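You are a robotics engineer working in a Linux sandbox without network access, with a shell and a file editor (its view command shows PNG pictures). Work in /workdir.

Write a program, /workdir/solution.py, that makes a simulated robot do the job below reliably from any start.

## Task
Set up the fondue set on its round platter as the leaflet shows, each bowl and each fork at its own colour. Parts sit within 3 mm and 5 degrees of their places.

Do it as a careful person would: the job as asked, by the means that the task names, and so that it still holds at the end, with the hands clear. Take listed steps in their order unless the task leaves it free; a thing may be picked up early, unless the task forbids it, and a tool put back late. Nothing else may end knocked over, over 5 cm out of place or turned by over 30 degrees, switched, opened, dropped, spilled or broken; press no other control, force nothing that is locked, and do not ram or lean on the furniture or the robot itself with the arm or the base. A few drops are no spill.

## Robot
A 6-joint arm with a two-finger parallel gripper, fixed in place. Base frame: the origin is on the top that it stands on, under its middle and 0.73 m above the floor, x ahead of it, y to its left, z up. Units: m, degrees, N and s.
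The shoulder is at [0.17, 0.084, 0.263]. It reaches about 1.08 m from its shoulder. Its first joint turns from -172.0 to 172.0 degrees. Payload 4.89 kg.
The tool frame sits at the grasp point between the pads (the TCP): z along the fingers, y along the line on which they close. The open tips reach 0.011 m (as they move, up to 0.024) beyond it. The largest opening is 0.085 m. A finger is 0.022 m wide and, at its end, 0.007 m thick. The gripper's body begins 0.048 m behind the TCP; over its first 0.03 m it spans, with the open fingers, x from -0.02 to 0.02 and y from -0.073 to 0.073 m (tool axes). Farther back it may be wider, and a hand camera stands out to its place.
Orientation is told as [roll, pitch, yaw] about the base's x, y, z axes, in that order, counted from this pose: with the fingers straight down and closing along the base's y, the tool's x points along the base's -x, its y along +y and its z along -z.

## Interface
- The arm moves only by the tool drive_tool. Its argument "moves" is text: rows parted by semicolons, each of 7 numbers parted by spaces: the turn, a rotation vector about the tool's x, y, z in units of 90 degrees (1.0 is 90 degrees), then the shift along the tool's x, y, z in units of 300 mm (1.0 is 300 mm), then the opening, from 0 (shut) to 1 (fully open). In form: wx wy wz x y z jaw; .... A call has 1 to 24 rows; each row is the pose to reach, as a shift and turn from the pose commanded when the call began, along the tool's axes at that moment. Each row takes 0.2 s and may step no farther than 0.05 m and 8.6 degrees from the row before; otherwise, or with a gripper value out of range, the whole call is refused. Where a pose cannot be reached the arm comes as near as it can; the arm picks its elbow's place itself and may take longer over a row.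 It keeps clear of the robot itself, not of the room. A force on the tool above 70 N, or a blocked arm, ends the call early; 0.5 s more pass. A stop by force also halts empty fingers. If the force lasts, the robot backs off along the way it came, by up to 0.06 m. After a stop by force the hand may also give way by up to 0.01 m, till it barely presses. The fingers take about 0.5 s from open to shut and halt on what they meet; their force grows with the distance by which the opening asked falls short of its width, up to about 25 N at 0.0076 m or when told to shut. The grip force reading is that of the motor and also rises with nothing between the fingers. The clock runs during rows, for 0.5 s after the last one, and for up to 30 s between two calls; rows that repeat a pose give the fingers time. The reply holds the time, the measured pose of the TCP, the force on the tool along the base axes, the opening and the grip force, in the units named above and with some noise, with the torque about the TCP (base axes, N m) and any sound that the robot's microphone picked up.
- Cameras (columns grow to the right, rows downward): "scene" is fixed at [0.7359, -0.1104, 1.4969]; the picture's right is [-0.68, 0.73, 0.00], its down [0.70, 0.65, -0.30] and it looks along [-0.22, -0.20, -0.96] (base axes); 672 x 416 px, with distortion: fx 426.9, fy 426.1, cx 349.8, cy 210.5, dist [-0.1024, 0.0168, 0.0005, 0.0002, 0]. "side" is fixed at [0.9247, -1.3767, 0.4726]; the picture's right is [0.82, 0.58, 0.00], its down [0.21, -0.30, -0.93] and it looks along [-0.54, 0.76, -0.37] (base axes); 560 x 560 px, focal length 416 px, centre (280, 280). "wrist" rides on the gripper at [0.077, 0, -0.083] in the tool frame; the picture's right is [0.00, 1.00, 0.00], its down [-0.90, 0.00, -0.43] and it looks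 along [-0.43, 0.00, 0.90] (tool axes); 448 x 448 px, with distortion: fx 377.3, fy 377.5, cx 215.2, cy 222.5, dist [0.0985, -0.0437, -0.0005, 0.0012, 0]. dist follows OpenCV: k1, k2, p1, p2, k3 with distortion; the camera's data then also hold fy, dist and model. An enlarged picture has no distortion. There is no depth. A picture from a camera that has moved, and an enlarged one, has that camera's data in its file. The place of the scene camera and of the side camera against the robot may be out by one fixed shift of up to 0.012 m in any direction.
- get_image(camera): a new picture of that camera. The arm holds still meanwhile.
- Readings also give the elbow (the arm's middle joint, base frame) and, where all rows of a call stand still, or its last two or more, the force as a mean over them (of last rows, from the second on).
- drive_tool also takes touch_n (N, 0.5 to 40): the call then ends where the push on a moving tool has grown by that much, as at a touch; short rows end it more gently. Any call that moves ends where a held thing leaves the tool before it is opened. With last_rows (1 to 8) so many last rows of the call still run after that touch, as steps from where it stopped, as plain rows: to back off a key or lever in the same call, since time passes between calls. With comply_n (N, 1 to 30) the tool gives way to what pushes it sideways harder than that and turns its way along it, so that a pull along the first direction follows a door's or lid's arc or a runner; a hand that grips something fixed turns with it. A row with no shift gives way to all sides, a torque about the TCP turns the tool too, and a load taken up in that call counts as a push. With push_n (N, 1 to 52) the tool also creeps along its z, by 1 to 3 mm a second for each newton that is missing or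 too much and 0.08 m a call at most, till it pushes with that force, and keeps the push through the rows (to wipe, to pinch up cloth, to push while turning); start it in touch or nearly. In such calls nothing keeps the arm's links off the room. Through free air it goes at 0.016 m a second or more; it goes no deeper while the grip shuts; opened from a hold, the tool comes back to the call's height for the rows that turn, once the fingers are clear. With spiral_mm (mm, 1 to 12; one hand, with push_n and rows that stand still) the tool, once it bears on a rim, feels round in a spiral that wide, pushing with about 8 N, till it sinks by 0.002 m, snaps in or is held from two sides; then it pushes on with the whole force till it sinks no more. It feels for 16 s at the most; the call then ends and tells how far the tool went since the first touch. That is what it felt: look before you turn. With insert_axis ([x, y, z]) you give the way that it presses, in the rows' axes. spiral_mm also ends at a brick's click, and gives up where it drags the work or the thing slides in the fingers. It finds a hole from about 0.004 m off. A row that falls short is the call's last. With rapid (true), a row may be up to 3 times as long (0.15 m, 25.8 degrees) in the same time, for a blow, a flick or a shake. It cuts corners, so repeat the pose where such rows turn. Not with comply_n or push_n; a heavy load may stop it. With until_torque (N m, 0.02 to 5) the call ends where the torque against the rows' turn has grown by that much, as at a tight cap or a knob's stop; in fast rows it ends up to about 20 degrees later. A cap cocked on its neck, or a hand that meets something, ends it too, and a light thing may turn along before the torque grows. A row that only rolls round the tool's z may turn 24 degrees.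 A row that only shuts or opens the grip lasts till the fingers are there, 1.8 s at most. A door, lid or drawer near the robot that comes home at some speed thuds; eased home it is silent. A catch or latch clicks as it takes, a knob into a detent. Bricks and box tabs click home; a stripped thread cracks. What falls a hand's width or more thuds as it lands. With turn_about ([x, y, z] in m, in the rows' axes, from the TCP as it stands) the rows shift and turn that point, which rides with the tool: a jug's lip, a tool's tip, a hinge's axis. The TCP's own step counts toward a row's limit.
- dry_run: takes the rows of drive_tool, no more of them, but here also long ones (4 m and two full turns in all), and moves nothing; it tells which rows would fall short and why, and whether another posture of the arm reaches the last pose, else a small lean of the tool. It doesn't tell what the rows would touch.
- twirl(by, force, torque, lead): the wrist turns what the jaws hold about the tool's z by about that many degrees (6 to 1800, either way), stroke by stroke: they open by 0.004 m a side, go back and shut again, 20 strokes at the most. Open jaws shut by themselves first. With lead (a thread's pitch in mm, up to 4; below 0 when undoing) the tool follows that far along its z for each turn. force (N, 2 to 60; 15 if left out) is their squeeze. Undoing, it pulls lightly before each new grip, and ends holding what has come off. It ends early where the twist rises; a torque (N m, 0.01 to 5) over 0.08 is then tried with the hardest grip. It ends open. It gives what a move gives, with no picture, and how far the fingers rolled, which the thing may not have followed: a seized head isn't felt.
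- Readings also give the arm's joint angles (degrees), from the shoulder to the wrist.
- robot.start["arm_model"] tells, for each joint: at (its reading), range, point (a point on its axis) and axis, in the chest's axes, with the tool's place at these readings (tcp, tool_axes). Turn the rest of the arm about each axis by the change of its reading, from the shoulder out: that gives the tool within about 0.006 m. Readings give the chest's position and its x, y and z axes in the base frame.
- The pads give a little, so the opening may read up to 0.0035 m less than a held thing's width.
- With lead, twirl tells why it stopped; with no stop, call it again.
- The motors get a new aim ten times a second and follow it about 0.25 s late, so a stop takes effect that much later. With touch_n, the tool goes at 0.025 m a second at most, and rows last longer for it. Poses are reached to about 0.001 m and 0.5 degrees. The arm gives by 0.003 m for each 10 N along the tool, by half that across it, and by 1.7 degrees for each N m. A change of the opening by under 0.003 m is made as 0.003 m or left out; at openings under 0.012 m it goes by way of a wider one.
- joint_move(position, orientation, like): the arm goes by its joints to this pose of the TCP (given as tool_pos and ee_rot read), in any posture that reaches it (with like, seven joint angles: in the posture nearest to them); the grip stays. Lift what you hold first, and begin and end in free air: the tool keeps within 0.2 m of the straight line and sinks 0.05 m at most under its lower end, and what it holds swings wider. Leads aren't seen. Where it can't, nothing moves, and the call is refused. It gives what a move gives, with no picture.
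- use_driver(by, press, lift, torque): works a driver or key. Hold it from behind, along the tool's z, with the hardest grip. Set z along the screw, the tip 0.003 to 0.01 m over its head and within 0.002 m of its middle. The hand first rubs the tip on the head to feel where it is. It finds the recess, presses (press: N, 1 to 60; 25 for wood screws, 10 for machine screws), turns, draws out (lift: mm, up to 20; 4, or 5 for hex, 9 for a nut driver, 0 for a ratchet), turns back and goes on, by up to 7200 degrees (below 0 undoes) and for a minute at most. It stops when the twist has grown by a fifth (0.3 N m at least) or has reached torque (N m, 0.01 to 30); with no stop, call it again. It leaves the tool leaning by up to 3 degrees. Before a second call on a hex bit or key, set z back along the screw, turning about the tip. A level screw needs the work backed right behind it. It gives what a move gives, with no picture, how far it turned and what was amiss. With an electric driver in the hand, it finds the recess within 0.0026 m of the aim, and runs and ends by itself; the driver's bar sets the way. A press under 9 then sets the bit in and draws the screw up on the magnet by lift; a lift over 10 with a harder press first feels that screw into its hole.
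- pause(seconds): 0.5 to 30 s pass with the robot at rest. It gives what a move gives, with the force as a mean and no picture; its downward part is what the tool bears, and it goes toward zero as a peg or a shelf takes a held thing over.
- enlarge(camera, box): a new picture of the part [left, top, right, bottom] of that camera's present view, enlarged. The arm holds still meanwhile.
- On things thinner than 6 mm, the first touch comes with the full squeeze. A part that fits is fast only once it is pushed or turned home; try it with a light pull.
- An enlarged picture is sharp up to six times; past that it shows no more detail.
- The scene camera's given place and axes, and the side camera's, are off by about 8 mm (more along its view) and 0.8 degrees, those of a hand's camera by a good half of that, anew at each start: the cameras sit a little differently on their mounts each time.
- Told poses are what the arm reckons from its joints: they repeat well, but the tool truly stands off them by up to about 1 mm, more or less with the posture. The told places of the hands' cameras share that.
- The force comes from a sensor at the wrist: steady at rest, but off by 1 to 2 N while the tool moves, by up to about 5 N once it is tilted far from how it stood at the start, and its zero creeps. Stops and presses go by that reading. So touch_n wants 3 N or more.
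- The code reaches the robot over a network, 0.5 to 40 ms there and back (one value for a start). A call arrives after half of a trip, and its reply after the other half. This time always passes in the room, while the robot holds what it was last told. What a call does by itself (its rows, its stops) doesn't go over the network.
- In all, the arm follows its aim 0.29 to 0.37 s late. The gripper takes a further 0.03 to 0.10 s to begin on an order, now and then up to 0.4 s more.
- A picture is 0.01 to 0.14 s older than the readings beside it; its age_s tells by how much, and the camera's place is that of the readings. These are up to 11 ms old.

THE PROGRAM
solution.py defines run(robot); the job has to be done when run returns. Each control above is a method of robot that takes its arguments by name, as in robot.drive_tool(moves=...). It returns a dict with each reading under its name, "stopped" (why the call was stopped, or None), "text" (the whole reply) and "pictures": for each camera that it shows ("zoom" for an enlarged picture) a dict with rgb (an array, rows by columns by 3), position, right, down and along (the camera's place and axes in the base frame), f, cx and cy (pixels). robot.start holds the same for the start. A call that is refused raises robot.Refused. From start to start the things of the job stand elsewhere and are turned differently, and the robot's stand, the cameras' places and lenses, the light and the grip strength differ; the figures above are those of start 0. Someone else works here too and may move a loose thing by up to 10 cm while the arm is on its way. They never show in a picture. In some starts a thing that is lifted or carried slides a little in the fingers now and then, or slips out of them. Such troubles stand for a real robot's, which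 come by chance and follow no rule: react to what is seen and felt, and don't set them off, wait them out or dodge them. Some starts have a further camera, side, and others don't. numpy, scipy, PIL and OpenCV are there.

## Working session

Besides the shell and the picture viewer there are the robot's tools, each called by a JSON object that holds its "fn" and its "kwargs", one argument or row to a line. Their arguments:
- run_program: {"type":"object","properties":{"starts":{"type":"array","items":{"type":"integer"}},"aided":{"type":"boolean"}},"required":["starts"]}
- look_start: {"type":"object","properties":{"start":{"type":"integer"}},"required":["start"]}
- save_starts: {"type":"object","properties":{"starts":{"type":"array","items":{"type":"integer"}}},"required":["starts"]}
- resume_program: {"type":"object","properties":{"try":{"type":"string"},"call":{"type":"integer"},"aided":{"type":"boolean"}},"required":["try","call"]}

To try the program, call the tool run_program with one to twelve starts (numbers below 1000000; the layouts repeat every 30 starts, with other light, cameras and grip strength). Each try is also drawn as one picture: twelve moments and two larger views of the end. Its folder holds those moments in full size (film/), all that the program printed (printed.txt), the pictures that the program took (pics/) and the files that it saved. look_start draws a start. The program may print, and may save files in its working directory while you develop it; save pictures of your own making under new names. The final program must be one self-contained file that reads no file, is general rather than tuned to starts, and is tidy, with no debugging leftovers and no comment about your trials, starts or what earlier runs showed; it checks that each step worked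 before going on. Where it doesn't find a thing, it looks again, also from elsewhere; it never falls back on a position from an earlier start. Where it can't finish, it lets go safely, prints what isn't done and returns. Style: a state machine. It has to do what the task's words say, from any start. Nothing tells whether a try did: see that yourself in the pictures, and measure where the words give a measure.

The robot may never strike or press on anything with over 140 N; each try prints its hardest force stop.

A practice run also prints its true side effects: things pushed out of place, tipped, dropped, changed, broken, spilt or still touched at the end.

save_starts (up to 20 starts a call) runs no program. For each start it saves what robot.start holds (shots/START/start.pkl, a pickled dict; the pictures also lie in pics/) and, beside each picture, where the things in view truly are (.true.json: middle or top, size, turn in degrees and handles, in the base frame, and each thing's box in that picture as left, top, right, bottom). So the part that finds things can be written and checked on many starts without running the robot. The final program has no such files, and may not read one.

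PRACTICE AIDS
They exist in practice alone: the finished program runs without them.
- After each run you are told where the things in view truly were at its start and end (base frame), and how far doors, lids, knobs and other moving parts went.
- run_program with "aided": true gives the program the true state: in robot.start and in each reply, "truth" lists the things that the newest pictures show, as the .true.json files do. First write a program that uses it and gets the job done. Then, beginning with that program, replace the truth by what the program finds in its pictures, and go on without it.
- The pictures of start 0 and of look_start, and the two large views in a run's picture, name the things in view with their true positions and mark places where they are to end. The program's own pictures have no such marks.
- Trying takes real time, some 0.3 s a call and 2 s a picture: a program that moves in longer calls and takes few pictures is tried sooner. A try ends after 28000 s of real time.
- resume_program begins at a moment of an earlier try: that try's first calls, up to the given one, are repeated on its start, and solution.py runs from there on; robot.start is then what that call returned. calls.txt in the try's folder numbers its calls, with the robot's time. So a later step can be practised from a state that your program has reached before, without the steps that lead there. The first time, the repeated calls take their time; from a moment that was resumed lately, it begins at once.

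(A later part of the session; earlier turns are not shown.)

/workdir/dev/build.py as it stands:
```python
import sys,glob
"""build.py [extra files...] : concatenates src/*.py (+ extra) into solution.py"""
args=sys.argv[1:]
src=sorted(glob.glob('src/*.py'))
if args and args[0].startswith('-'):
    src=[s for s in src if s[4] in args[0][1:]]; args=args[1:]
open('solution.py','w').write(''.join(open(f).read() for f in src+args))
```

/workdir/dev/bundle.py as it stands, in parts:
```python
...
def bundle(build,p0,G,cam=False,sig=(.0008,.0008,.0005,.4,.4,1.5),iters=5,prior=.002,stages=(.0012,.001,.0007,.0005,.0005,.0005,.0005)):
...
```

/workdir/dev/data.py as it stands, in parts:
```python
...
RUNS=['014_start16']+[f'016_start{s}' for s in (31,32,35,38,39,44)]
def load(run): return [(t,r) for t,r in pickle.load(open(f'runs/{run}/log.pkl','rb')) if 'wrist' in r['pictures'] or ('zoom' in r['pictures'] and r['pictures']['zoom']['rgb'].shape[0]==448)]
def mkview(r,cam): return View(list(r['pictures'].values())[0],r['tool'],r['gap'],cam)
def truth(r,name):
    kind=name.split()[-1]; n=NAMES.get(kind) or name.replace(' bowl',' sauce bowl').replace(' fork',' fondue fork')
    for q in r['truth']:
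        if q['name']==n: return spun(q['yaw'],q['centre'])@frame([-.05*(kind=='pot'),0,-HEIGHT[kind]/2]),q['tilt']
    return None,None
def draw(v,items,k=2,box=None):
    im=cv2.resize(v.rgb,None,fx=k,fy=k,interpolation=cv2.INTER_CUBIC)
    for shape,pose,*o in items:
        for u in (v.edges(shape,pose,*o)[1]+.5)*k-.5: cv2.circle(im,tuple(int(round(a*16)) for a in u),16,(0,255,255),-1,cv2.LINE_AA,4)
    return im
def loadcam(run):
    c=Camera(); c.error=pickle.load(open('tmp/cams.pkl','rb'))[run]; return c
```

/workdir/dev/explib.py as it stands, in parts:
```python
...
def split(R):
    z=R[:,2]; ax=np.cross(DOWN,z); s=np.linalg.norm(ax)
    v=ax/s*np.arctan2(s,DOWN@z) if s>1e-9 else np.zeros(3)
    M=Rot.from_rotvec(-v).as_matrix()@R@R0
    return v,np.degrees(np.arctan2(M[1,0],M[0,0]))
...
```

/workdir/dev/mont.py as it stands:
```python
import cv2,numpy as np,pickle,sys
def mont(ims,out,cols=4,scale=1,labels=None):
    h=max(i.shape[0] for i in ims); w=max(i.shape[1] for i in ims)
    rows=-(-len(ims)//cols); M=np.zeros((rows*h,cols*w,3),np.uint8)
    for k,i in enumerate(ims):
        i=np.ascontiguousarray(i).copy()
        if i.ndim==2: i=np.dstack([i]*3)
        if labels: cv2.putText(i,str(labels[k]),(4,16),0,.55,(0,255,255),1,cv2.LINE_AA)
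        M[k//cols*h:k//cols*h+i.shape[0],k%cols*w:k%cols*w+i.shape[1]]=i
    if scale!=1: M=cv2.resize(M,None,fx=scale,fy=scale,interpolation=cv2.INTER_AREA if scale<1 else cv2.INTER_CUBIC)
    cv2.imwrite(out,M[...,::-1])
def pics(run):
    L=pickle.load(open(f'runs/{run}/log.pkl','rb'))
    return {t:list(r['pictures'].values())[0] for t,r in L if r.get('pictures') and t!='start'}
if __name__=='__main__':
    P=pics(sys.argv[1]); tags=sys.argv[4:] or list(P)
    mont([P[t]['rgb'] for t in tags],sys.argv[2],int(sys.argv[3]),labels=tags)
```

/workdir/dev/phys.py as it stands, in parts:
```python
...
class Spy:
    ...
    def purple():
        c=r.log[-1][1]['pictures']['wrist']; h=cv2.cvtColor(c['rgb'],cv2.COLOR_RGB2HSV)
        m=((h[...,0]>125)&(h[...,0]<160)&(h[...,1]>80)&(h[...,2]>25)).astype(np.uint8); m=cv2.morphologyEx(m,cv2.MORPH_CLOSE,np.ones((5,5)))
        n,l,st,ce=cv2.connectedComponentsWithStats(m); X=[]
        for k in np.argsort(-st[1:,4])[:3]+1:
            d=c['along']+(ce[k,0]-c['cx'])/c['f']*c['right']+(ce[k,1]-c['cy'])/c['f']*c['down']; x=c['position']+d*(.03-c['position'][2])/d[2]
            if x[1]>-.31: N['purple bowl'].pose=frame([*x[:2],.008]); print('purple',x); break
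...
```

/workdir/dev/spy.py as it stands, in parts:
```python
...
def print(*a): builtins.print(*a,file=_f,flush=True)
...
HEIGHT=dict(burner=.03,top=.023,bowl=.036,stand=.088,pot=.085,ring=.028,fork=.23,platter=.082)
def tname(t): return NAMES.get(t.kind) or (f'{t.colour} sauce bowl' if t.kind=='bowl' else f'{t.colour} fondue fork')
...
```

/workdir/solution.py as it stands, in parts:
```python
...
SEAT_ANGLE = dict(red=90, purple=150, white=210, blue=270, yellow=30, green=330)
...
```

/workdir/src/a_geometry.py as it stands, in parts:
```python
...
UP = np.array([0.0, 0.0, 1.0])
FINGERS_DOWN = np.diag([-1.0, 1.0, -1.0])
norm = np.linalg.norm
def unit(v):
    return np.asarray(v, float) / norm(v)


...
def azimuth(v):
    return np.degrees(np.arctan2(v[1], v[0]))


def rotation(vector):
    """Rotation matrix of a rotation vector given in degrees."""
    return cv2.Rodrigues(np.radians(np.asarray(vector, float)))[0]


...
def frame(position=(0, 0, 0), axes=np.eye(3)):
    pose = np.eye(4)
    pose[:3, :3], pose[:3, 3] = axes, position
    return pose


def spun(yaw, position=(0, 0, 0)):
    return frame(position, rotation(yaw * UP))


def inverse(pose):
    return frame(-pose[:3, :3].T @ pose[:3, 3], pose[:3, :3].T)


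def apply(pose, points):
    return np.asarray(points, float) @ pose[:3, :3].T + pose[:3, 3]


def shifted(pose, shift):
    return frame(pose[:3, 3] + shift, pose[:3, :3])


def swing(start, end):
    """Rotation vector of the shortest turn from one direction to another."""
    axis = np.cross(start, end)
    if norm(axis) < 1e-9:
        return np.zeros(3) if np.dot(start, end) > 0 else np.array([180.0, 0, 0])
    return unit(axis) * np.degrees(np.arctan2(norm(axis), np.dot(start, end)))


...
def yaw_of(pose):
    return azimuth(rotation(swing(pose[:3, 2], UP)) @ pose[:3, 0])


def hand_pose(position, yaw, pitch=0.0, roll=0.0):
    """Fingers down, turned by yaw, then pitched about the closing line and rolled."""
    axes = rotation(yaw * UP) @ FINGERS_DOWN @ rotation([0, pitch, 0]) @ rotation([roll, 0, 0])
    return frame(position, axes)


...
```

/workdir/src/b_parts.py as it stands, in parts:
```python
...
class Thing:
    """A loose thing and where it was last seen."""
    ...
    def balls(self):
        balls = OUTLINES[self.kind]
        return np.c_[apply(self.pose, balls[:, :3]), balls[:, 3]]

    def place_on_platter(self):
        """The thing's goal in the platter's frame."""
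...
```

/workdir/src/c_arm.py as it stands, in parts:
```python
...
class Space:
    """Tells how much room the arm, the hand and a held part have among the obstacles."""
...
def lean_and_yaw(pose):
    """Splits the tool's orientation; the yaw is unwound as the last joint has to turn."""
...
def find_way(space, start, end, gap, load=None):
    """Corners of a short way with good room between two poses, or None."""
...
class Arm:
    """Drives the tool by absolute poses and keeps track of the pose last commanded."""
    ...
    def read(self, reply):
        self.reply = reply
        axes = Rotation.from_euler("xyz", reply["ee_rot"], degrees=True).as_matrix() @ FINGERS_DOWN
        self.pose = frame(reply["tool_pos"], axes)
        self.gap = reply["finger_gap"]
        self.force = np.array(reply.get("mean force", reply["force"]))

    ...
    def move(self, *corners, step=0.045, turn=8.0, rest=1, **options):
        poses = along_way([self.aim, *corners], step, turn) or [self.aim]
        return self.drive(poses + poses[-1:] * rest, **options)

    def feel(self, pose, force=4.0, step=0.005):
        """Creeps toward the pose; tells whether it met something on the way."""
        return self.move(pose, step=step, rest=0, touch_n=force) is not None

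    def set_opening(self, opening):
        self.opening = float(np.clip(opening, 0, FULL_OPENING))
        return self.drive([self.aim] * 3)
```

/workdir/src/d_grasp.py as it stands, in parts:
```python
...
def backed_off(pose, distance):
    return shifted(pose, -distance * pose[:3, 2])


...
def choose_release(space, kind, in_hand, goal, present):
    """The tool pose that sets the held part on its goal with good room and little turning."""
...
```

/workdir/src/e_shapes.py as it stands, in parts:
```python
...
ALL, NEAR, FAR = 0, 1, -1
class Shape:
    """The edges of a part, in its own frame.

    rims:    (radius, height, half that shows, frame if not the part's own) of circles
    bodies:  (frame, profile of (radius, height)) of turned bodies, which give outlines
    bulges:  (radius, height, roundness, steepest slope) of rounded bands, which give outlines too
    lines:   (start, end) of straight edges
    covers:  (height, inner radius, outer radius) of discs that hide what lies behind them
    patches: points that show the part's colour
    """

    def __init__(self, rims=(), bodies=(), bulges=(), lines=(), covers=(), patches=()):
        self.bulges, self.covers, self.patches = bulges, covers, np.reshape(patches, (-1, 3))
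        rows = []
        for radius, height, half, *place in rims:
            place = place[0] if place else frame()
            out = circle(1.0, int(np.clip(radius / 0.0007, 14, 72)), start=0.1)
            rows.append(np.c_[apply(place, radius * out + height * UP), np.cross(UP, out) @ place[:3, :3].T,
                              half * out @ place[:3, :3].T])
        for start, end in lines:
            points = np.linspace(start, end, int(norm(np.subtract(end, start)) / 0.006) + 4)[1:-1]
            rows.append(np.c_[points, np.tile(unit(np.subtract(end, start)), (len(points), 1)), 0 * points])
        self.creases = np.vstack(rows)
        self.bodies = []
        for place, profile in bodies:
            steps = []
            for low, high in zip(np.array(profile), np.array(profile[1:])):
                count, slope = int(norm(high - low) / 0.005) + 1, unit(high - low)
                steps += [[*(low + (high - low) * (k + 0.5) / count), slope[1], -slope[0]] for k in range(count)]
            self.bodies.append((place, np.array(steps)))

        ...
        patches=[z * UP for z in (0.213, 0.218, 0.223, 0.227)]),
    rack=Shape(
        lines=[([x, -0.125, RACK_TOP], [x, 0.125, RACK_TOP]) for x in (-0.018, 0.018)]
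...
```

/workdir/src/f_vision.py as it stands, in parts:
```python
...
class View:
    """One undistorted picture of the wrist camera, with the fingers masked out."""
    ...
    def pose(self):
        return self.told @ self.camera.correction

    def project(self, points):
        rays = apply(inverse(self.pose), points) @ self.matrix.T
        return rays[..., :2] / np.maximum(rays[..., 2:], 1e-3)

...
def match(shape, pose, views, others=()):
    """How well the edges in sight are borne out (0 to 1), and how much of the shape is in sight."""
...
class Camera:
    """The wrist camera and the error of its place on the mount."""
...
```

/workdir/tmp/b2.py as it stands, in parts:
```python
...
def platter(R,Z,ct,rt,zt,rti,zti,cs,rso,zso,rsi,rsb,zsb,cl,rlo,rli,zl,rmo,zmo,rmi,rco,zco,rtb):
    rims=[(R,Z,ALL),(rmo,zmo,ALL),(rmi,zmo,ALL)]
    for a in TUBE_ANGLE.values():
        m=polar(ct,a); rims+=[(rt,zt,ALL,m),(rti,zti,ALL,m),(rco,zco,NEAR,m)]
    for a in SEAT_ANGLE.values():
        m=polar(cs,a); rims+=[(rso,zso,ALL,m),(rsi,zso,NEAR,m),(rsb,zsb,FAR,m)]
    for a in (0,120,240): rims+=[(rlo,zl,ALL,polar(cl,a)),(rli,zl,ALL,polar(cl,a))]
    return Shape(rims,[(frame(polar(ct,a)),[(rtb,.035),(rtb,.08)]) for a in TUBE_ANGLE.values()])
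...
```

View /workdir/tmp/a.png

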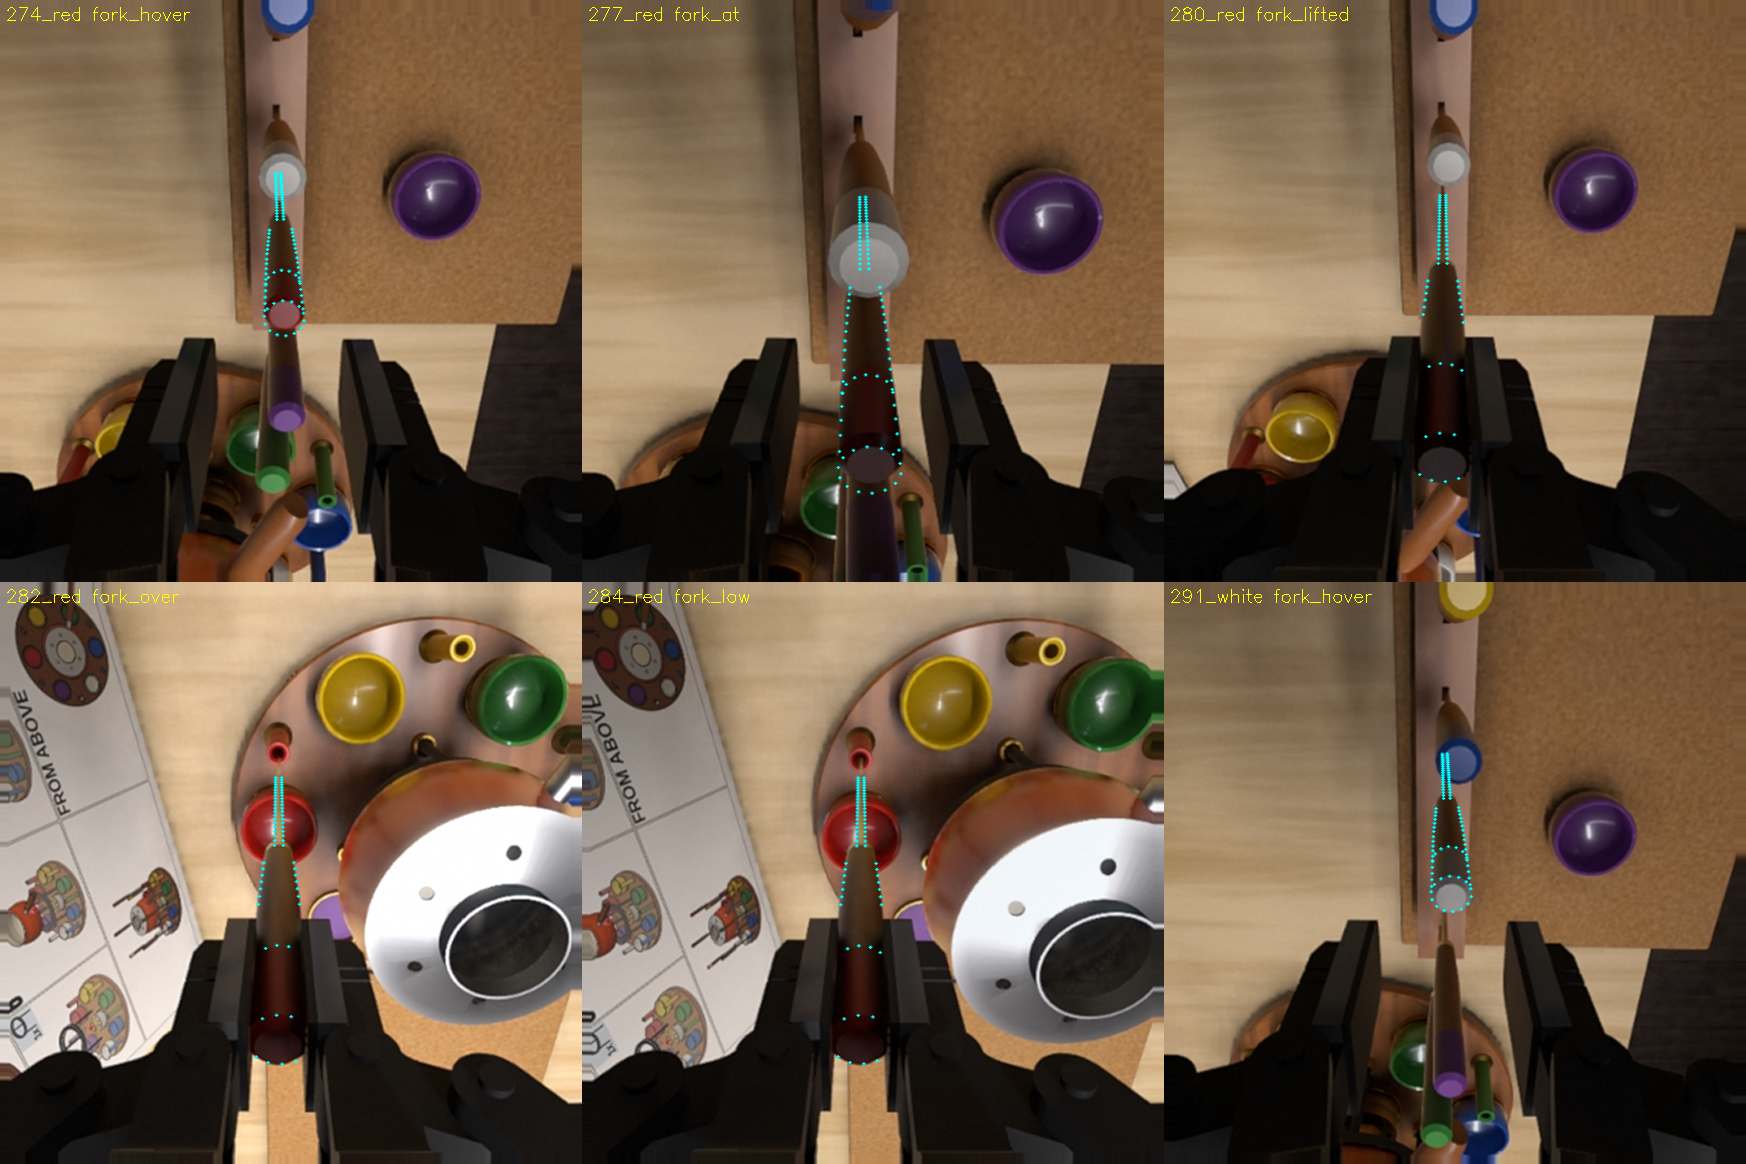

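```bash
cd /workdir; sed -n 257,263p runs/016_start44/calls.txt | cut -c1-120
cat > dev/exp_fork.py <<'E'

def phys(r):
    arm=Arm(r); r.arm=arm
    things=[Thing(k) for k in('platter','stand','pot','ring')]+[Thing('fork',c) for c in ('green','red','white','blue','yellow')]
    N={t.name:t for t in things}; platter=N['platter']
    def sync():
        for t in things:
            q=r.truth.get(tname(t))
            if q: t.pose=spun(q['yaw'],q['centre'])@frame([-.05*(t.kind=='pot'),0,-HEIGHT[t.kind]/2])
    def pic(tag): r.tag=tag; r.get_image(camera='wrist'); sync()
    pic('first'); purple=Thing('fork','purple'); purple.pose=frame((N['green fork'].position+N['red fork'].position)/2)
    def space(*skip): return Space(np.vstack([t.balls() for t in things+[purple] if t not in skip]))
    def travel(pose,skip=(),load=None): return arm.move(*find_way(space(*skip),arm.aim,pose,arm.gap,load))
    def show(t,tag):
        q=r.truth[tname(t)]; tube=(platter.pose@t.place_on_platter())[:3,3]
        print(f"  {t.name} {tag} t={arm.reply['time_s']} gap {arm.gap} F {arm.force} T {arm.reply['torque']} off {((q['centre']-tube)*1000).round(1)} yaw {q['yaw']} tilt {q['tilt']} size {q['size']} inhand {(apply(inverse(arm.pose),q['centre'])*1000).round(1)}")
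    def zoom(tag,half=40):
        v=View(r.log[-1][1]['pictures']['wrist'],arm.pose,arm.gap,Camera()); u=v.project(apply(arm.pose,[0,0,.20])).astype(int)
        r.tag=tag; r.enlarge(camera='wrist',box=[int(b) for b in (u[0]-half,u[1]-half,u[0]+half,u[1]+half)])
    done=[]
    for t,shift in zip([N[c+' fork'] for c in('green','red','white','blue','yellow')],[(.0038,0),(.0045,0),(-.0038,0),(0,.007),(.006,0)]):
        arm.set_opening(.026); show(t,'rack')
        P=hand_pose(t.position+.2215*UP,0)
        travel(backed_off(P,.05)); pic(t.name+'_hover'); arm.feel(P,5); arm.set_opening(0); sync(); show(t,'shut')
        arm.move(shifted(arm.aim,.075*UP),step=.015,rest=3); pic(t.name+'_lifted'); zoom(t.name+'_zoom'); show(t,'lifted')
        if arm.gap<.002: print('lost'); continue
        c=apply(inverse(arm.pose),r.truth[tname(t)]['centre']); top=np.array([0,0,0.]); ax=unit(c-top)
        ih=frame(c+.115*ax,rotation(swing(-UP,-ax))@FINGERS_DOWN)
        goal=platter.pose@t.place_on_platter()
        _,room,Q=choose_release(space(t),'fork',ih,goal,arm.aim); print('  release',lean_and_yaw(Q))
        travel(shifted(Q,.068*UP),[t],('fork',ih)); pic(t.name+'_low'); zoom(t.name+'_zoomlow'); show(t,'low')
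        hit=arm.feel(shifted(Q,.003*UP),3,.003); sync(); show(t,f'in {hit}')
        if hit: arm.move(shifted(Q,.075*UP)); print('MISSED'); break
        d=arm.aim[:3,:2]@shift; print('  shift',d*1000)
        arm.move(shifted(arm.aim,d),step=.002,rest=2); sync(); show(t,'side')
        hit=arm.feel(shifted(arm.aim,-.01*UP),3,.001); sync(); show(t,f'down {hit}')
        for o in (.011,.015,.026): arm.set_opening(o); sync(); show(t,f'open {o}')
        arm.move(backed_off(arm.aim,.05),step=.02); pic(t.name+'_done'); done.append(t)
        for u in done: show(u,'later')
    for k in range(4):
        r.pause(seconds=30); pic('wait')
        for u in done: show(u,'wait')
E
python3 dev/build.py -abcdef dev/spy.py dev/exp_fork.py
```

```text
257 330.2 s drive_tool
258 331.7 s drive_tool
259 333.1 s drive_tool
260 333.1 s get_image
261 335.0 s drive_tool
262 338.1 s drive_tool
263 338.1 s get_image
```

{"fn": "resume_program", "kwargs": {
  "try": "016_start44",
  "call": 259,
  "aided": true
}}

```text
start 44: the program ran to its end; ended at 528 s after 60 calls; force stops 0; side effects: fon fork white is still touched; picture: runs/017_start44/film.png
truly, at the start (base frame, m): fondue platter middle [0.31, -0.49, 0.041], turned 89.0 degrees; spirit burner middle [0.468, -0.254, 0.023], turned 38.0 degrees; burner top middle [0.335, -0.265, 0.02], turned -171.0 degrees; iron pot stand middle [0.423, -0.734, 0.052], turned 90.0 degrees; fondue pot middle [0.208, -0.878, 0.051], turned 115.0 degrees; splash ring middle [0.461, -0.919, 0.022], turned -86.0 degrees; red sauce bowl middle [0.343, -0.101, 0.026], turned -29.0 degrees; red fondue fork middle [0.247, -0.17, 0.123], turned 90.0 degrees; yellow sauce bowl middle [0.536, -0.16, 0.018], turned 97.0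 degrees; yellow fondue fork middle [0.247, -0.05, 0.123], turned 90.0 degrees; green sauce bowl middle [0.34, -0.017, 0.026], turned -85.0 degrees; green fondue fork middle [0.247, -0.25, 0.123], turned 90.0 degrees; blue sauce bowl middle [0.443, -0.035, 0.026], turned 90.0 degrees; blue fondue fork middle [0.247, -0.09, 0.123], turned 90.0 degrees; white sauce bowl middle [0.443, -0.111, 0.026], turned 90.0 degrees; white fondue fork middle [0.247, -0.13, 0.123], turned 90.0 degrees
truly, at the end (base frame, m): fondue platter middle [0.31, -0.49, 0.041], turned 89.0 degrees; spirit burner middle [0.31, -0.49, 0.037], turned 44.0 degrees; burner top middle [0.31, -0.489, 0.057], turned -136.0 degrees; iron pot stand middle [0.31, -0.49, 0.066], turned 89.0 degrees; fondue pot middle [0.333, -0.448, 0.145], turned 61.0 degrees; splash ring middle [0.31, -0.49, 0.195], turned -91.0 degrees; red sauce bowl middle [0.202, -0.489, 0.04], turned -121.0 degrees; red fondue fork middle [0.199, -0.425, 0.137], turned 88.0 degrees; yellow sauce bowl middle [0.258, -0.395, 0.04], turned 89.0 degrees; yellow fondue fork middle [0.383, -0.05, 0.123], turned 90.0 degrees; green sauce bowl middle [0.366, -0.397, 0.04], turned -91.0 degrees; green fondue fork middle [0.414, -0.428, 0.137], turned 73.0 degrees; blue sauce bowl middle [0.418, -0.492, 0.04], turned 104.0 degrees; blue fondue fork middle [0.383, -0.09, 0.123], turned 90.0 degrees; white sauce bowl middle [0.363, -0.584, 0.04], turned 74.0 degrees; white fondue fork middle [0.306, -0.616, 0.212], turned 89.0 degrees
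```

```bash
cd /workdir; cat runs/017_start44/trace.txt | cut -c1-230
```

```text
   KEY 1 taken 
  green fork rack t=334.8 gap 0.0258 F [-0.9  -1.36 -0.37] T [0.17, -0.11, -0.01] off [-37.9 178.1 101. ] yaw 90.0 tilt 1 size [0.012, 0.012, 0.23] inhand [199.1 179.6  75.3]
  green fork shut t=343.1 gap 0.0122 F [-0.89  0.27  0.6 ] T [-0.06, -0.24, 0.01] off [-37.9 178.1 101. ] yaw 90.0 tilt 1 size [0.012, 0.012, 0.23] inhand [ -0.1   0.1 106.3]
   KEY 9 5.61 times; it has an f, cx and cy of its own 
  green fork lifted t=345.4 gap 0.0119 F [-0.77 -0.05 -0.33] T [-0.02, -0.11, -0.01] off [-37.9 178.1 176. ] yaw 79.0 tilt 1 size [0.012, 0.012, 0.23] inhand [ -0.4  -0.3 105.7]
  release (array([ 0.157444  ,  0.20588423, -0.        ]), np.float64(-1.0000000000000213))
  green fork low t=347.3 gap 0.0119 F [-0.8  0.2  0.1] T [-0.04, -0.13, -0.01] off [ -0.9   0.1 182. ] yaw 77.0 tilt 1 size [0.012, 0.012, 0.23] inhand [  0.1   0.5 106. ]
  green fork in False t=352.4 gap 0.0119 F [-0.9  0.1  0.2] T [-0.03, -0.14, 0.01] off [  0.1   0.1 117. ] yaw 76.0 tilt 1 size [0.012, 0.012, 0.23] inhand [ -0.9   0.5 105.7]
  shift [-3.79939638  0.06630014  0.01383487]
  green fork side t=353.8 gap 0.0119 F [0.05 0.83 0.24] T [0.01, -0.22, 0.0] off [ -1.9   0.1 117. ] yaw 75.0 tilt 0 size [0.012, 0.012, 0.23] inhand [ -2.8  -0.2 105.7]
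   KEY 15 stopped in row 5 the force on the tool changed by as much as was asked; the commanded pose now li
  green fork down True t=355.3 gap 0.0119 F [-0.3  0.3  0.3] T [0.01, -0.14, 0.0] off [ -1.9   0.1 115. ] yaw 75.0 tilt 0 size [0.012, 0.012, 0.23] inhand [ -3.   -0.3 105.9]
  green fork open 0.011 t=357.2 gap 0.016 F [-0.54 -0.08  0.33] T [0.04, -0.09, -0.01] off [ -1.9   0.1 115. ] yaw 73.0 tilt 1 size [0.012, 0.012, 0.23] inhand [ -3.   -0.3 105.8]
  green fork open 0.015 t=359.0 gap 0.0143 F [-0.52 -0.1   0.21] T [0.02, -0.07, -0.02] off [ -5.9   1.1 115. ] yaw 73.0 tilt 3 size [0.012, 0.012, 0.23] inhand [  1.    0.6 105.7]
  green fork open 0.026 t=360.4 gap 0.0265 F [-0.51 -0.1   0.24] T [-0.04, -0.11, 0.0] off [ -5.9   1.1 115. ] yaw 73.0 tilt 3 size [0.012, 0.012, 0.23] inhand [  1.    0.6 105.7]
  green fork later t=361.9 gap 0.0265 F [-0.9  0.1 -0.3] T [-0.03, -0.15, -0.02] off [ -5.9   1.1 115. ] yaw 73.0 tilt 3 size [0.012, 0.012, 0.23] inhand [  0.8   0.9 155.7]
  red fork rack t=363.1 gap 0.0265 F [-0.94 -0.17 -0.49] T [-0.01, -0.17, -0.01] off [179.7 254.3 101. ] yaw 89.0 tilt 1 size [0.012, 0.012, 0.23] inhand [ 38.  257.1 171.2]
  red fork shut t=369.7 gap 0.0122 F [-0.83  0.49  0.68] T [-0.02, -0.15, 0.02] off [179.7 254.3 101. ] yaw 89.0 tilt 1 size [0.012, 0.012, 0.23] inhand [ -0.6   0.4 106.9]
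  red fork lifted t=371.9 gap 0.0122 F [-0.76  0.16 -0.38] T [0.0, -0.08, 0.0] off [179.7 254.3 176. ] yaw 89.0 tilt 1 size [0.012, 0.012, 0.23] inhand [ -0.8   0.5 107.1]
  release (array([-0.25373088,  0.41092452,  0.        ]), np.float64(-1.0000000000000142))
  red fork low t=374.2 gap 0.0122 F [-0.5  0.  -0.6] T [0.02, -0.09, 0.0] off [ -1.3  -0.7 184. ] yaw 88.0 tilt 1 size [0.012, 0.012, 0.23] inhand [ -0.6  -0.1 106.7]
  red fork in False t=379.3 gap 0.0122 F [-1.1  0.  -0.3] T [0.0, -0.17, 0.02] off [ -0.3   0.3 119. ] yaw 88.0 tilt 1 size [0.012, 0.012, 0.23] inhand [ -1.2   0.5 106.8]
  shift [-4.49920016  0.07860651  0.03192085]
  red fork side t=380.9 gap 0.0122 F [-0.09  0.3   0.27] T [0.16, -0.26, 0.0] off [ -3.3   0.3 119. ] yaw 88.0 tilt 0 size [0.012, 0.012, 0.23] inhand [ -2.6   0.3 106.6]
   KEY 34 stopped in row 7 the force on the tool changed by as much as was asked; the commanded pose now li
  red fork down True t=382.8 gap 0.0122 F [-0.9  0.4  0.1] T [0.05, -0.21, 0.02] off [ -3.3   0.3 115. ] yaw 88.0 tilt 0 size [0.012, 0.012, 0.23] inhand [ -2.9   0.5 106.7]
  red fork open 0.011 t=384.7 gap 0.0122 F [-0.98  0.19  0.09] T [-0.03, -0.17, 0.01] off [ -3.3   0.3 115. ] yaw 88.0 tilt 0 size [0.012, 0.012, 0.23] inhand [ -3.    0.3 106.7]
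  red fork open 0.015 t=385.9 gap 0.015 F [-1.01  0.07 -0.04] T [0.0, -0.18, 0.02] off [ -3.3   0.3 115. ] yaw 88.0 tilt 0 size [0.012, 0.012, 0.23] inhand [ -3.    0.3 106.6]
  red fork open 0.026 t=387.4 gap 0.0258 F [-0.97  0.1  -0.04] T [0.01, -0.15, 0.02] off [ -3.3   0.3 115. ] yaw 88.0 tilt 0 size [0.012, 0.012, 0.23] inhand [ -3.    0.3 106.6]
  green fork later t=388.8 gap 0.0258 F [-0.8  0.  -0.2] T [-0.02, -0.13, -0.01] off [ -5.9   1.1 115. ] yaw 73.0 tilt 3 size [0.012, 0.012, 0.23] inhand [-218.2    1.6  154.9]
  red fork later t=388.8 gap 0.0258 F [-0.8  0.  -0.2] T [-0.02, -0.13, -0.01] off [ -3.3   0.3 115. ] yaw 88.0 tilt 0 size [0.012, 0.012, 0.23] inhand [ -3.2   0.5 156.8]
  white fork rack t=390.0 gap 0.0258 F [-0.6  -0.03 -0.31] T [-0.03, -0.07, -0.01] off [ 74.2 485.7 101. ] yaw 90.0 tilt 1 size [0.012, 0.012, 0.23] inhand [-180.6  298.6  168.5]
  white fork shut t=397.0 gap 0.0122 F [-0.5   0.01 -0.14] T [-0.01, -0.08, 0.02] off [ 74.2 485.7 101. ] yaw 90.0 tilt 1 size [0.012, 0.012, 0.23] inhand [ -0.4   0.3 106.7]
  white fork lifted t=399.2 gap 0.0122 F [-0.97  0.06 -0.31] T [0.03, -0.18, -0.01] off [ 74.2 485.7 176. ] yaw 90.0 tilt 1 size [0.012, 0.012, 0.23] inhand [ -0.7   0.  106.4]
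  release (array([-0.0021999 ,  0.36896146,  0.        ]), np.float64(-1.0000000000000142))
  white fork low t=403.4 gap 0.0122 F [-0.2  0.2 -0.2] T [-0.02, -0.05, 0.02] off [ -1.8  -0.3 182. ] yaw 89.0 tilt 1 size [0.012, 0.012, 0.23] inhand [ -0.5  -0.2 106.8]
  white fork in True t=404.9 gap 0.0122 F [-0.4 -0.5  0.3] T [0.05, -0.09, 0.0] off [ -1.8  -0.3 175. ] yaw 89.0 tilt 1 size [0.012, 0.012, 0.23] inhand [ -0.4   0.1 106.8]
MISSED
  green fork wait t=405.9 gap 0.0122 F [-1.4  0.2 -0.3] T [-0.04, -0.21, -0.01] off [ -5.9   1.1 115. ] yaw 73.0 tilt 3 size [0.012, 0.012, 0.23] inhand [-105.7  190.1  180.1]
  red fork wait t=405.9 gap 0.0122 F [-1.4  0.2 -0.3] T [-0.04, -0.21, -0.01] off [ -3.3   0.3 115. ] yaw 88.0 tilt 0 size [0.012, 0.012, 0.23] inhand [109.3 189.  182. ]
  green fork wait t=405.9 gap 0.0122 F [-1.4  0.2 -0.3] T [-0.04, -0.21, -0.01] off [ -5.9   1.1 115. ] yaw 73.0 tilt 3 size [0.012, 0.012, 0.23] inhand [-105.7  190.1  180.1]
  red fork wait t=405.9 gap 0.0122 F [-1.4  0.2 -0.3] T [-0.04, -0.21, -0.01] off [ -3.3   0.3 115. ] yaw 88.0 tilt 0 size [0.012, 0.012, 0.23] inhand [109.3 189.  182. ]
  green fork wait t=405.9 gap 0.0122 F [-1.4  0.2 -0.3] T [-0.04, -0.21, -0.01] off [ -5.9   1.1 115. ] yaw 73.0 tilt 3 size [0.012, 0.012, 0.23] inhand [-105.7  190.1  180.1]
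  red fork wait t=405.9 gap 0.0122 F [-1.4  0.2 -0.3] T [-0.04, -0.21, -0.01] off [ -3.3   0.3 115. ] yaw 88.0 tilt 0 size [0.012, 0.012, 0.23] inhand [109.3 189.  182. ]
  green fork wait t=405.9 gap 0.0122 F [-1.4  0.2 -0.3] T [-0.04, -0.21, -0.01] off [ -5.9   1.1 115. ] yaw 73.0 tilt 3 size [0.012, 0.012, 0.23] inhand [-105.7  190.1  180.1]
  red fork wait t=405.9 gap 0.0122 F [-1.4  0.2 -0.3] T [-0.04, -0.21, -0.01] off [ -3.3   0.3 115. ] yaw 88.0 tilt 0 size [0.012, 0.012, 0.23] inhand [109.3 189.  182. ]
```

```bash
cd /workdir
cat > tmp/p4.py <<'E'
exec(open('dev/data.py').read())
L=load('017_start44'); cam=loadcam('016_start44'); ims=[];lab=[]
for t,r in L:
    if 'zoom' in t: ims.append(mkview(r,cam).rgb); lab.append(t)
for t,r in L:
    if t.endswith(('red fork_hover','red fork_done')): ims.append(mkview(r,cam).rgb); lab.append(t)
mont(ims,'tmp/a.png',4,labels=lab)
E
python3 tmp/p4.py
```

```text
(no output)
```

View /workdir/tmp/a.png

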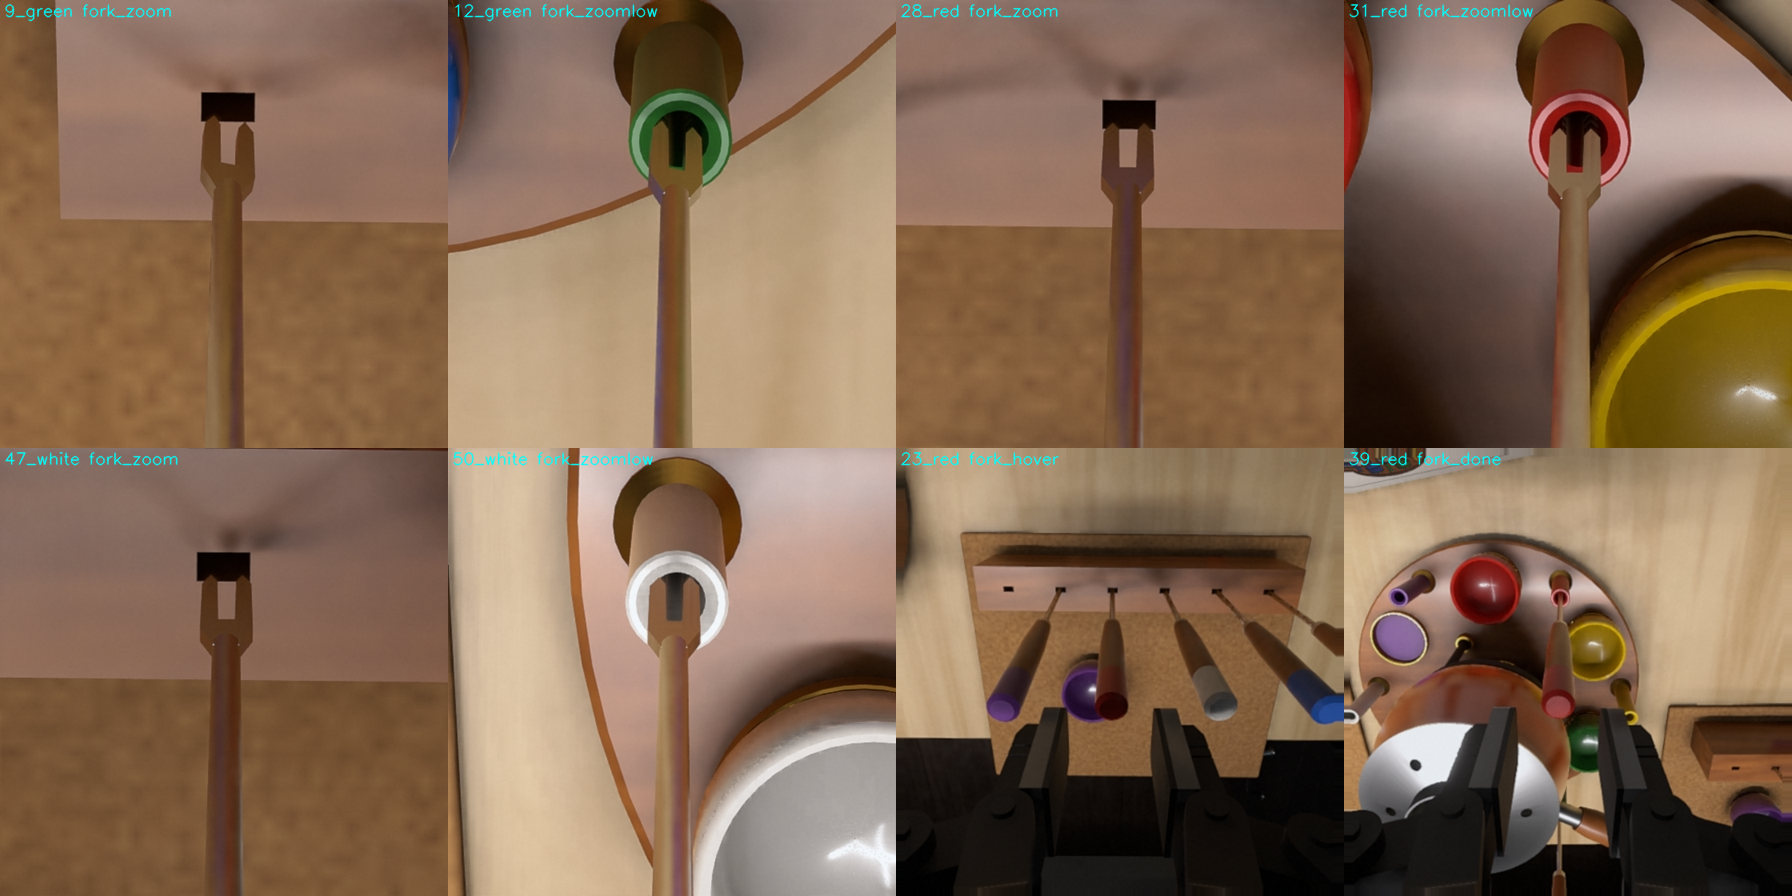

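```bash
cd /workdir; python3 - <<'E'
s=open('src/e_shapes.py').read()
s=s.replace("""        for start, end in lines:
            points = np.linspace(start, end, int(norm(np.subtract(end, start)) / 0.006) + 4)[1:-1]
            rows.append(np.c_[points, np.tile(unit(np.subtract(end, start)), (len(points), 1)), 0 * points])
""","""        for corners, facing in lines:
            for start, end in itertools.pairwise(np.array(corners, float)):
                points = np.linspace(start, end, int(norm(end - start) / 0.008) + 5)[1:-1]
                rows.append(np.c_[points, np.tile([*unit(end - start), *facing], (len(points), 1))])
""").replace("    lines:   (start, end) of straight edges","    lines:   (corners, the way their face looks) of chains of straight edges")
s=s[:s.index("    rack=Shape(")]+")\n"
open('src/e_shapes.py','w').write(s)
E
cat > tmp/b4.py <<'E'
exec(open('dev/bundle.py').read())
def rect(x0,x1,y0,y1,z): return [(x0,y0,z),(x1,y0,z),(x1,y1,z),(x0,y1,z),(x0,y0,z)]
def rack(a,b,h,x0,x1,y0,y1,sa,sb,zb):
    return Shape(rims=[],lines=[(rect(-b,b,-a,a,h),UP),(rect(x0,x1,y0,y1,.008)[:4],UP),([(x0,y0,.008),(x0,y1,.008)],(-1,0,.3)),([(b,-a,zb),(b,a,zb)],(1,0,0)),([(-b,-a,zb),(-b,a,zb)],(-1,0,0))]+[(rect(-sb,sb,y-sa,y+sa,h),UP) for y in np.arange(-.1,.11,.04)])
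G=[]
for run in RUNS:
    cam=loadcam(run); cur={}
    for tag,r in load(run):
        if not tag.endswith(('overview','tray','rack','dragged')): continue
        a,b=truth(r,'green fork')[0][:3,3],truth(r,'yellow fork')[0][:3,3]; T=spun(azimuth(b-a)-90,(a+b)/2*[1,1,0])
        oth=[(n.split()[-1],truth(r,n)[0]) for n in ['burner','top']+[f'{c} {k}' for c in SEAT_ANGLE if c!='purple' for k in('bowl','fork')]]
        cur.setdefault(round(T[0,3],2),[T,[],'rack',run])[1].append((mkview(r,cam),oth,tag,0))
    G+=list(cur.values())[:1]
p,P=bundle(rack,dict(a=.13,b=.017,h=.068,x0=-.045,x1=.232,y0=-.16,y1=.16,sa=.004,sb=.002,zb=.008),G,sig=(.001,.002,.0001,.01,.01,.7),prior=.005,stages=(.004,.0025,.0017,.001,.0007,.0005,.0005))
for g,Q in zip(G,P): print(g[3],Q[:3,3],round(yaw_of(Q),1),[round(match(rack(**p),Q,[e[0]],e[1])[0],2) for e in g[1]])
ims=[draw(e[0],[(rack(**p),Q,e[1])],1.3) for g,Q in list(zip(G,P))[:1] for e in g[1][2:5]]
def head(w,s,xt,zp,zs,zh,zn,rs,t=.0008):
    half=[(s,zs),(s,zp),(xt,0),(w,zp),(w,zh),(rs,zn)]; chain=[(-x,z) for x,z in half[::-1]]+half
    return Shape(rims=[(0.0061,0.2284,ALL),(0.0060,0.2057,NEAR)],lines=[([(x,k*t,z) for x,z in chain],(0,k,0)) for k in(1,-1)],
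      bodies=[(frame(),[(rs,.04),(rs,.135)]),(frame(),[(0.0050,0.147),(0.0059,0.180),(0.0060,0.226)])],covers=[(0.2283,0,0.0056),(0.18,0,0.0055),(0.146,0,0.004)])
p=dict(w=.0035,s=.0012,xt=.0024,zp=.004,zs=.022,zh=.029,zn=.036,rs=.0017); sh=head(**p)
L=load('017_start44'); cam=loadcam('016_start44'); G=[]
for (t0,r0),(t,r) in zip(L,L[1:]):
    if 'zoom' in t:
        V=[mkview(r0,cam),mkview(r,cam)]; T=truth(r0,t.split('_')[1])[0]; grip=r['tool'][:3,3]
        C=[frame(grip,rotation(a*r['tool'][:3,1]))@frame(-grip)@T for a in np.arange(-1.2,1.2,.08)]
        sc=[match(sh,c,V[1:])[0] for c in C]; T=C[np.argmax(sc)]; T=fit(sh,T,V,[.001,.001,.001,.5,.5,5],.0012); print(t,np.array(sc).round(2)[::2],match(sh,T,V[1:]))
        G.append([T,[(v,[],t,0) for v in V],'fork',''])
p,P=bundle(head,p,G,sig=(.001,.001,.001,.5,.5,3),stages=(.0005,)*5)
ims+=[draw(g[1][1][0],[(head(**p),Q)],2.6)[100:682,290:872] for g,Q in list(zip(G,P))[:4] if g is not G[2]]
mont(ims,'tmp/a.png',3)
E
time python3 tmp/b4.py
```

```text
a=132.93(0.18) b=17.11(0.04) h=68.35(0.14) x0=-34.77(0.14) x1=234.22(0.10) y0=-154.54(0.11) y1=154.28(0.12) sa=4.00(5.00) sb=1.88(0.10) zb=9.20(0.28)
  groups 7 match 0.762 pose mean [ 0.88 -2.45 -0.02] [0.   0.   0.29] sd [0.74 5.39 0.05] [0.   0.   0.67]
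014_start16 [ 0.25 -0.15  0.  ] 0.2 [np.float64(0.83), np.float64(0.79), np.float64(0.85)]
016_start31 [ 0.19 -0.15  0.  ] -0.9 [np.float64(0.77), np.float64(0.7), np.float64(0.77), np.float64(0.81), np.float64(0.84), np.float64(0.84)]
016_start32 [ 0.2  -0.15 -0.  ] 0.2 [np.float64(0.79), np.float64(0.65), np.float64(0.79), np.float64(0.85), np.float64(0.55), np.float64(0.59)]
016_start35 [ 0.25 -0.15 -0.  ] 0.0 [np.float64(0.69), np.float64(0.8), np.float64(0.76), np.float64(0.82), np.float64(0.8), np.float64(0.86)]
016_start38 [ 0.2  -0.15  0.  ] 0.2 [np.float64(0.77), np.float64(0.68), np.float64(0.8), np.float64(0.85), np.float64(0.48), np.float64(0.44)]
016_start39 [ 0.25 -0.12 -0.  ] 1.9 [np.float64(0.33), np.float64(0.78), np.float64(0.78), np.float64(0.84), np.float64(0.8), np.float64(0.85)]
016_start44 [ 0.25 -0.15 -0.  ] 0.1 [np.float64(0.76), np.float64(0.8), np.float64(0.82), np.float64(0.85), np.float64(0.87), np.float64(0.87)]
9_green fork_zoom [0.3  0.31 0.31 0.34 0.35 0.36 0.39 0.46 0.47 0.54 0.58 0.62 0.7  0.72 0.64] (np.float64(0.7210712189658577), np.float64(0.5434782608695652))
12_green fork_zoomlow [0.49 0.44 0.43 0.43 0.43 0.45 0.48 0.55 0.6  0.63 0.66 0.7  0.8  0.78 0.66] (np.float64(0.8335687151439305), np.float64(0.5434782608695652))
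28_red fork_zoom [0.26 0.26 0.27 0.28 0.28 0.29 0.31 0.38 0.42 0.48 0.47 0.5  0.56 0.56 0.43] (np.float64(0.7466252563263428), np.float64(0.5507246376811594))
31_red fork_zoomlow [0.43 0.42 0.42 0.42 0.41 0.43 0.45 0.5  0.58 0.59 0.64 0.76 0.8  0.77 0.65] (np.float64(0.8130327188215153), np.float64(0.5434782608695652))
47_white fork_zoom [0.24 0.24 0.24 0.25 0.26 0.28 0.31 0.35 0.39 0.46 0.42 0.45 0.5  0.42 0.32] (np.float64(0.7451450300127145), np.float64(0.5434782608695652))
50_white fork_zoomlow [0.32 0.31 0.31 0.33 0.34 0.35 0.4  0.41 0.46 0.5  0.5  0.57 0.64 0.62 0.5 ] (np.float64(0.7843493627123777), np.float64(0.5434782608695652))
w=3.43(0.10) s=1.16(0.11) xt=2.18(0.37) zp=3.70(1.48) zs=23.24(0.96) zh=28.46(1.56) zn=35.74(1.55) rs=1.76(0.05)
  groups 6 match 0.705 pose mean [-0.15  0.    0.05] [0.01 0.06 0.08] sd [0.06 0.02 0.07] [0.02 0.03 0.11]
real	0m5.564s
user	0m5.170s
sys	0m0.709s
```

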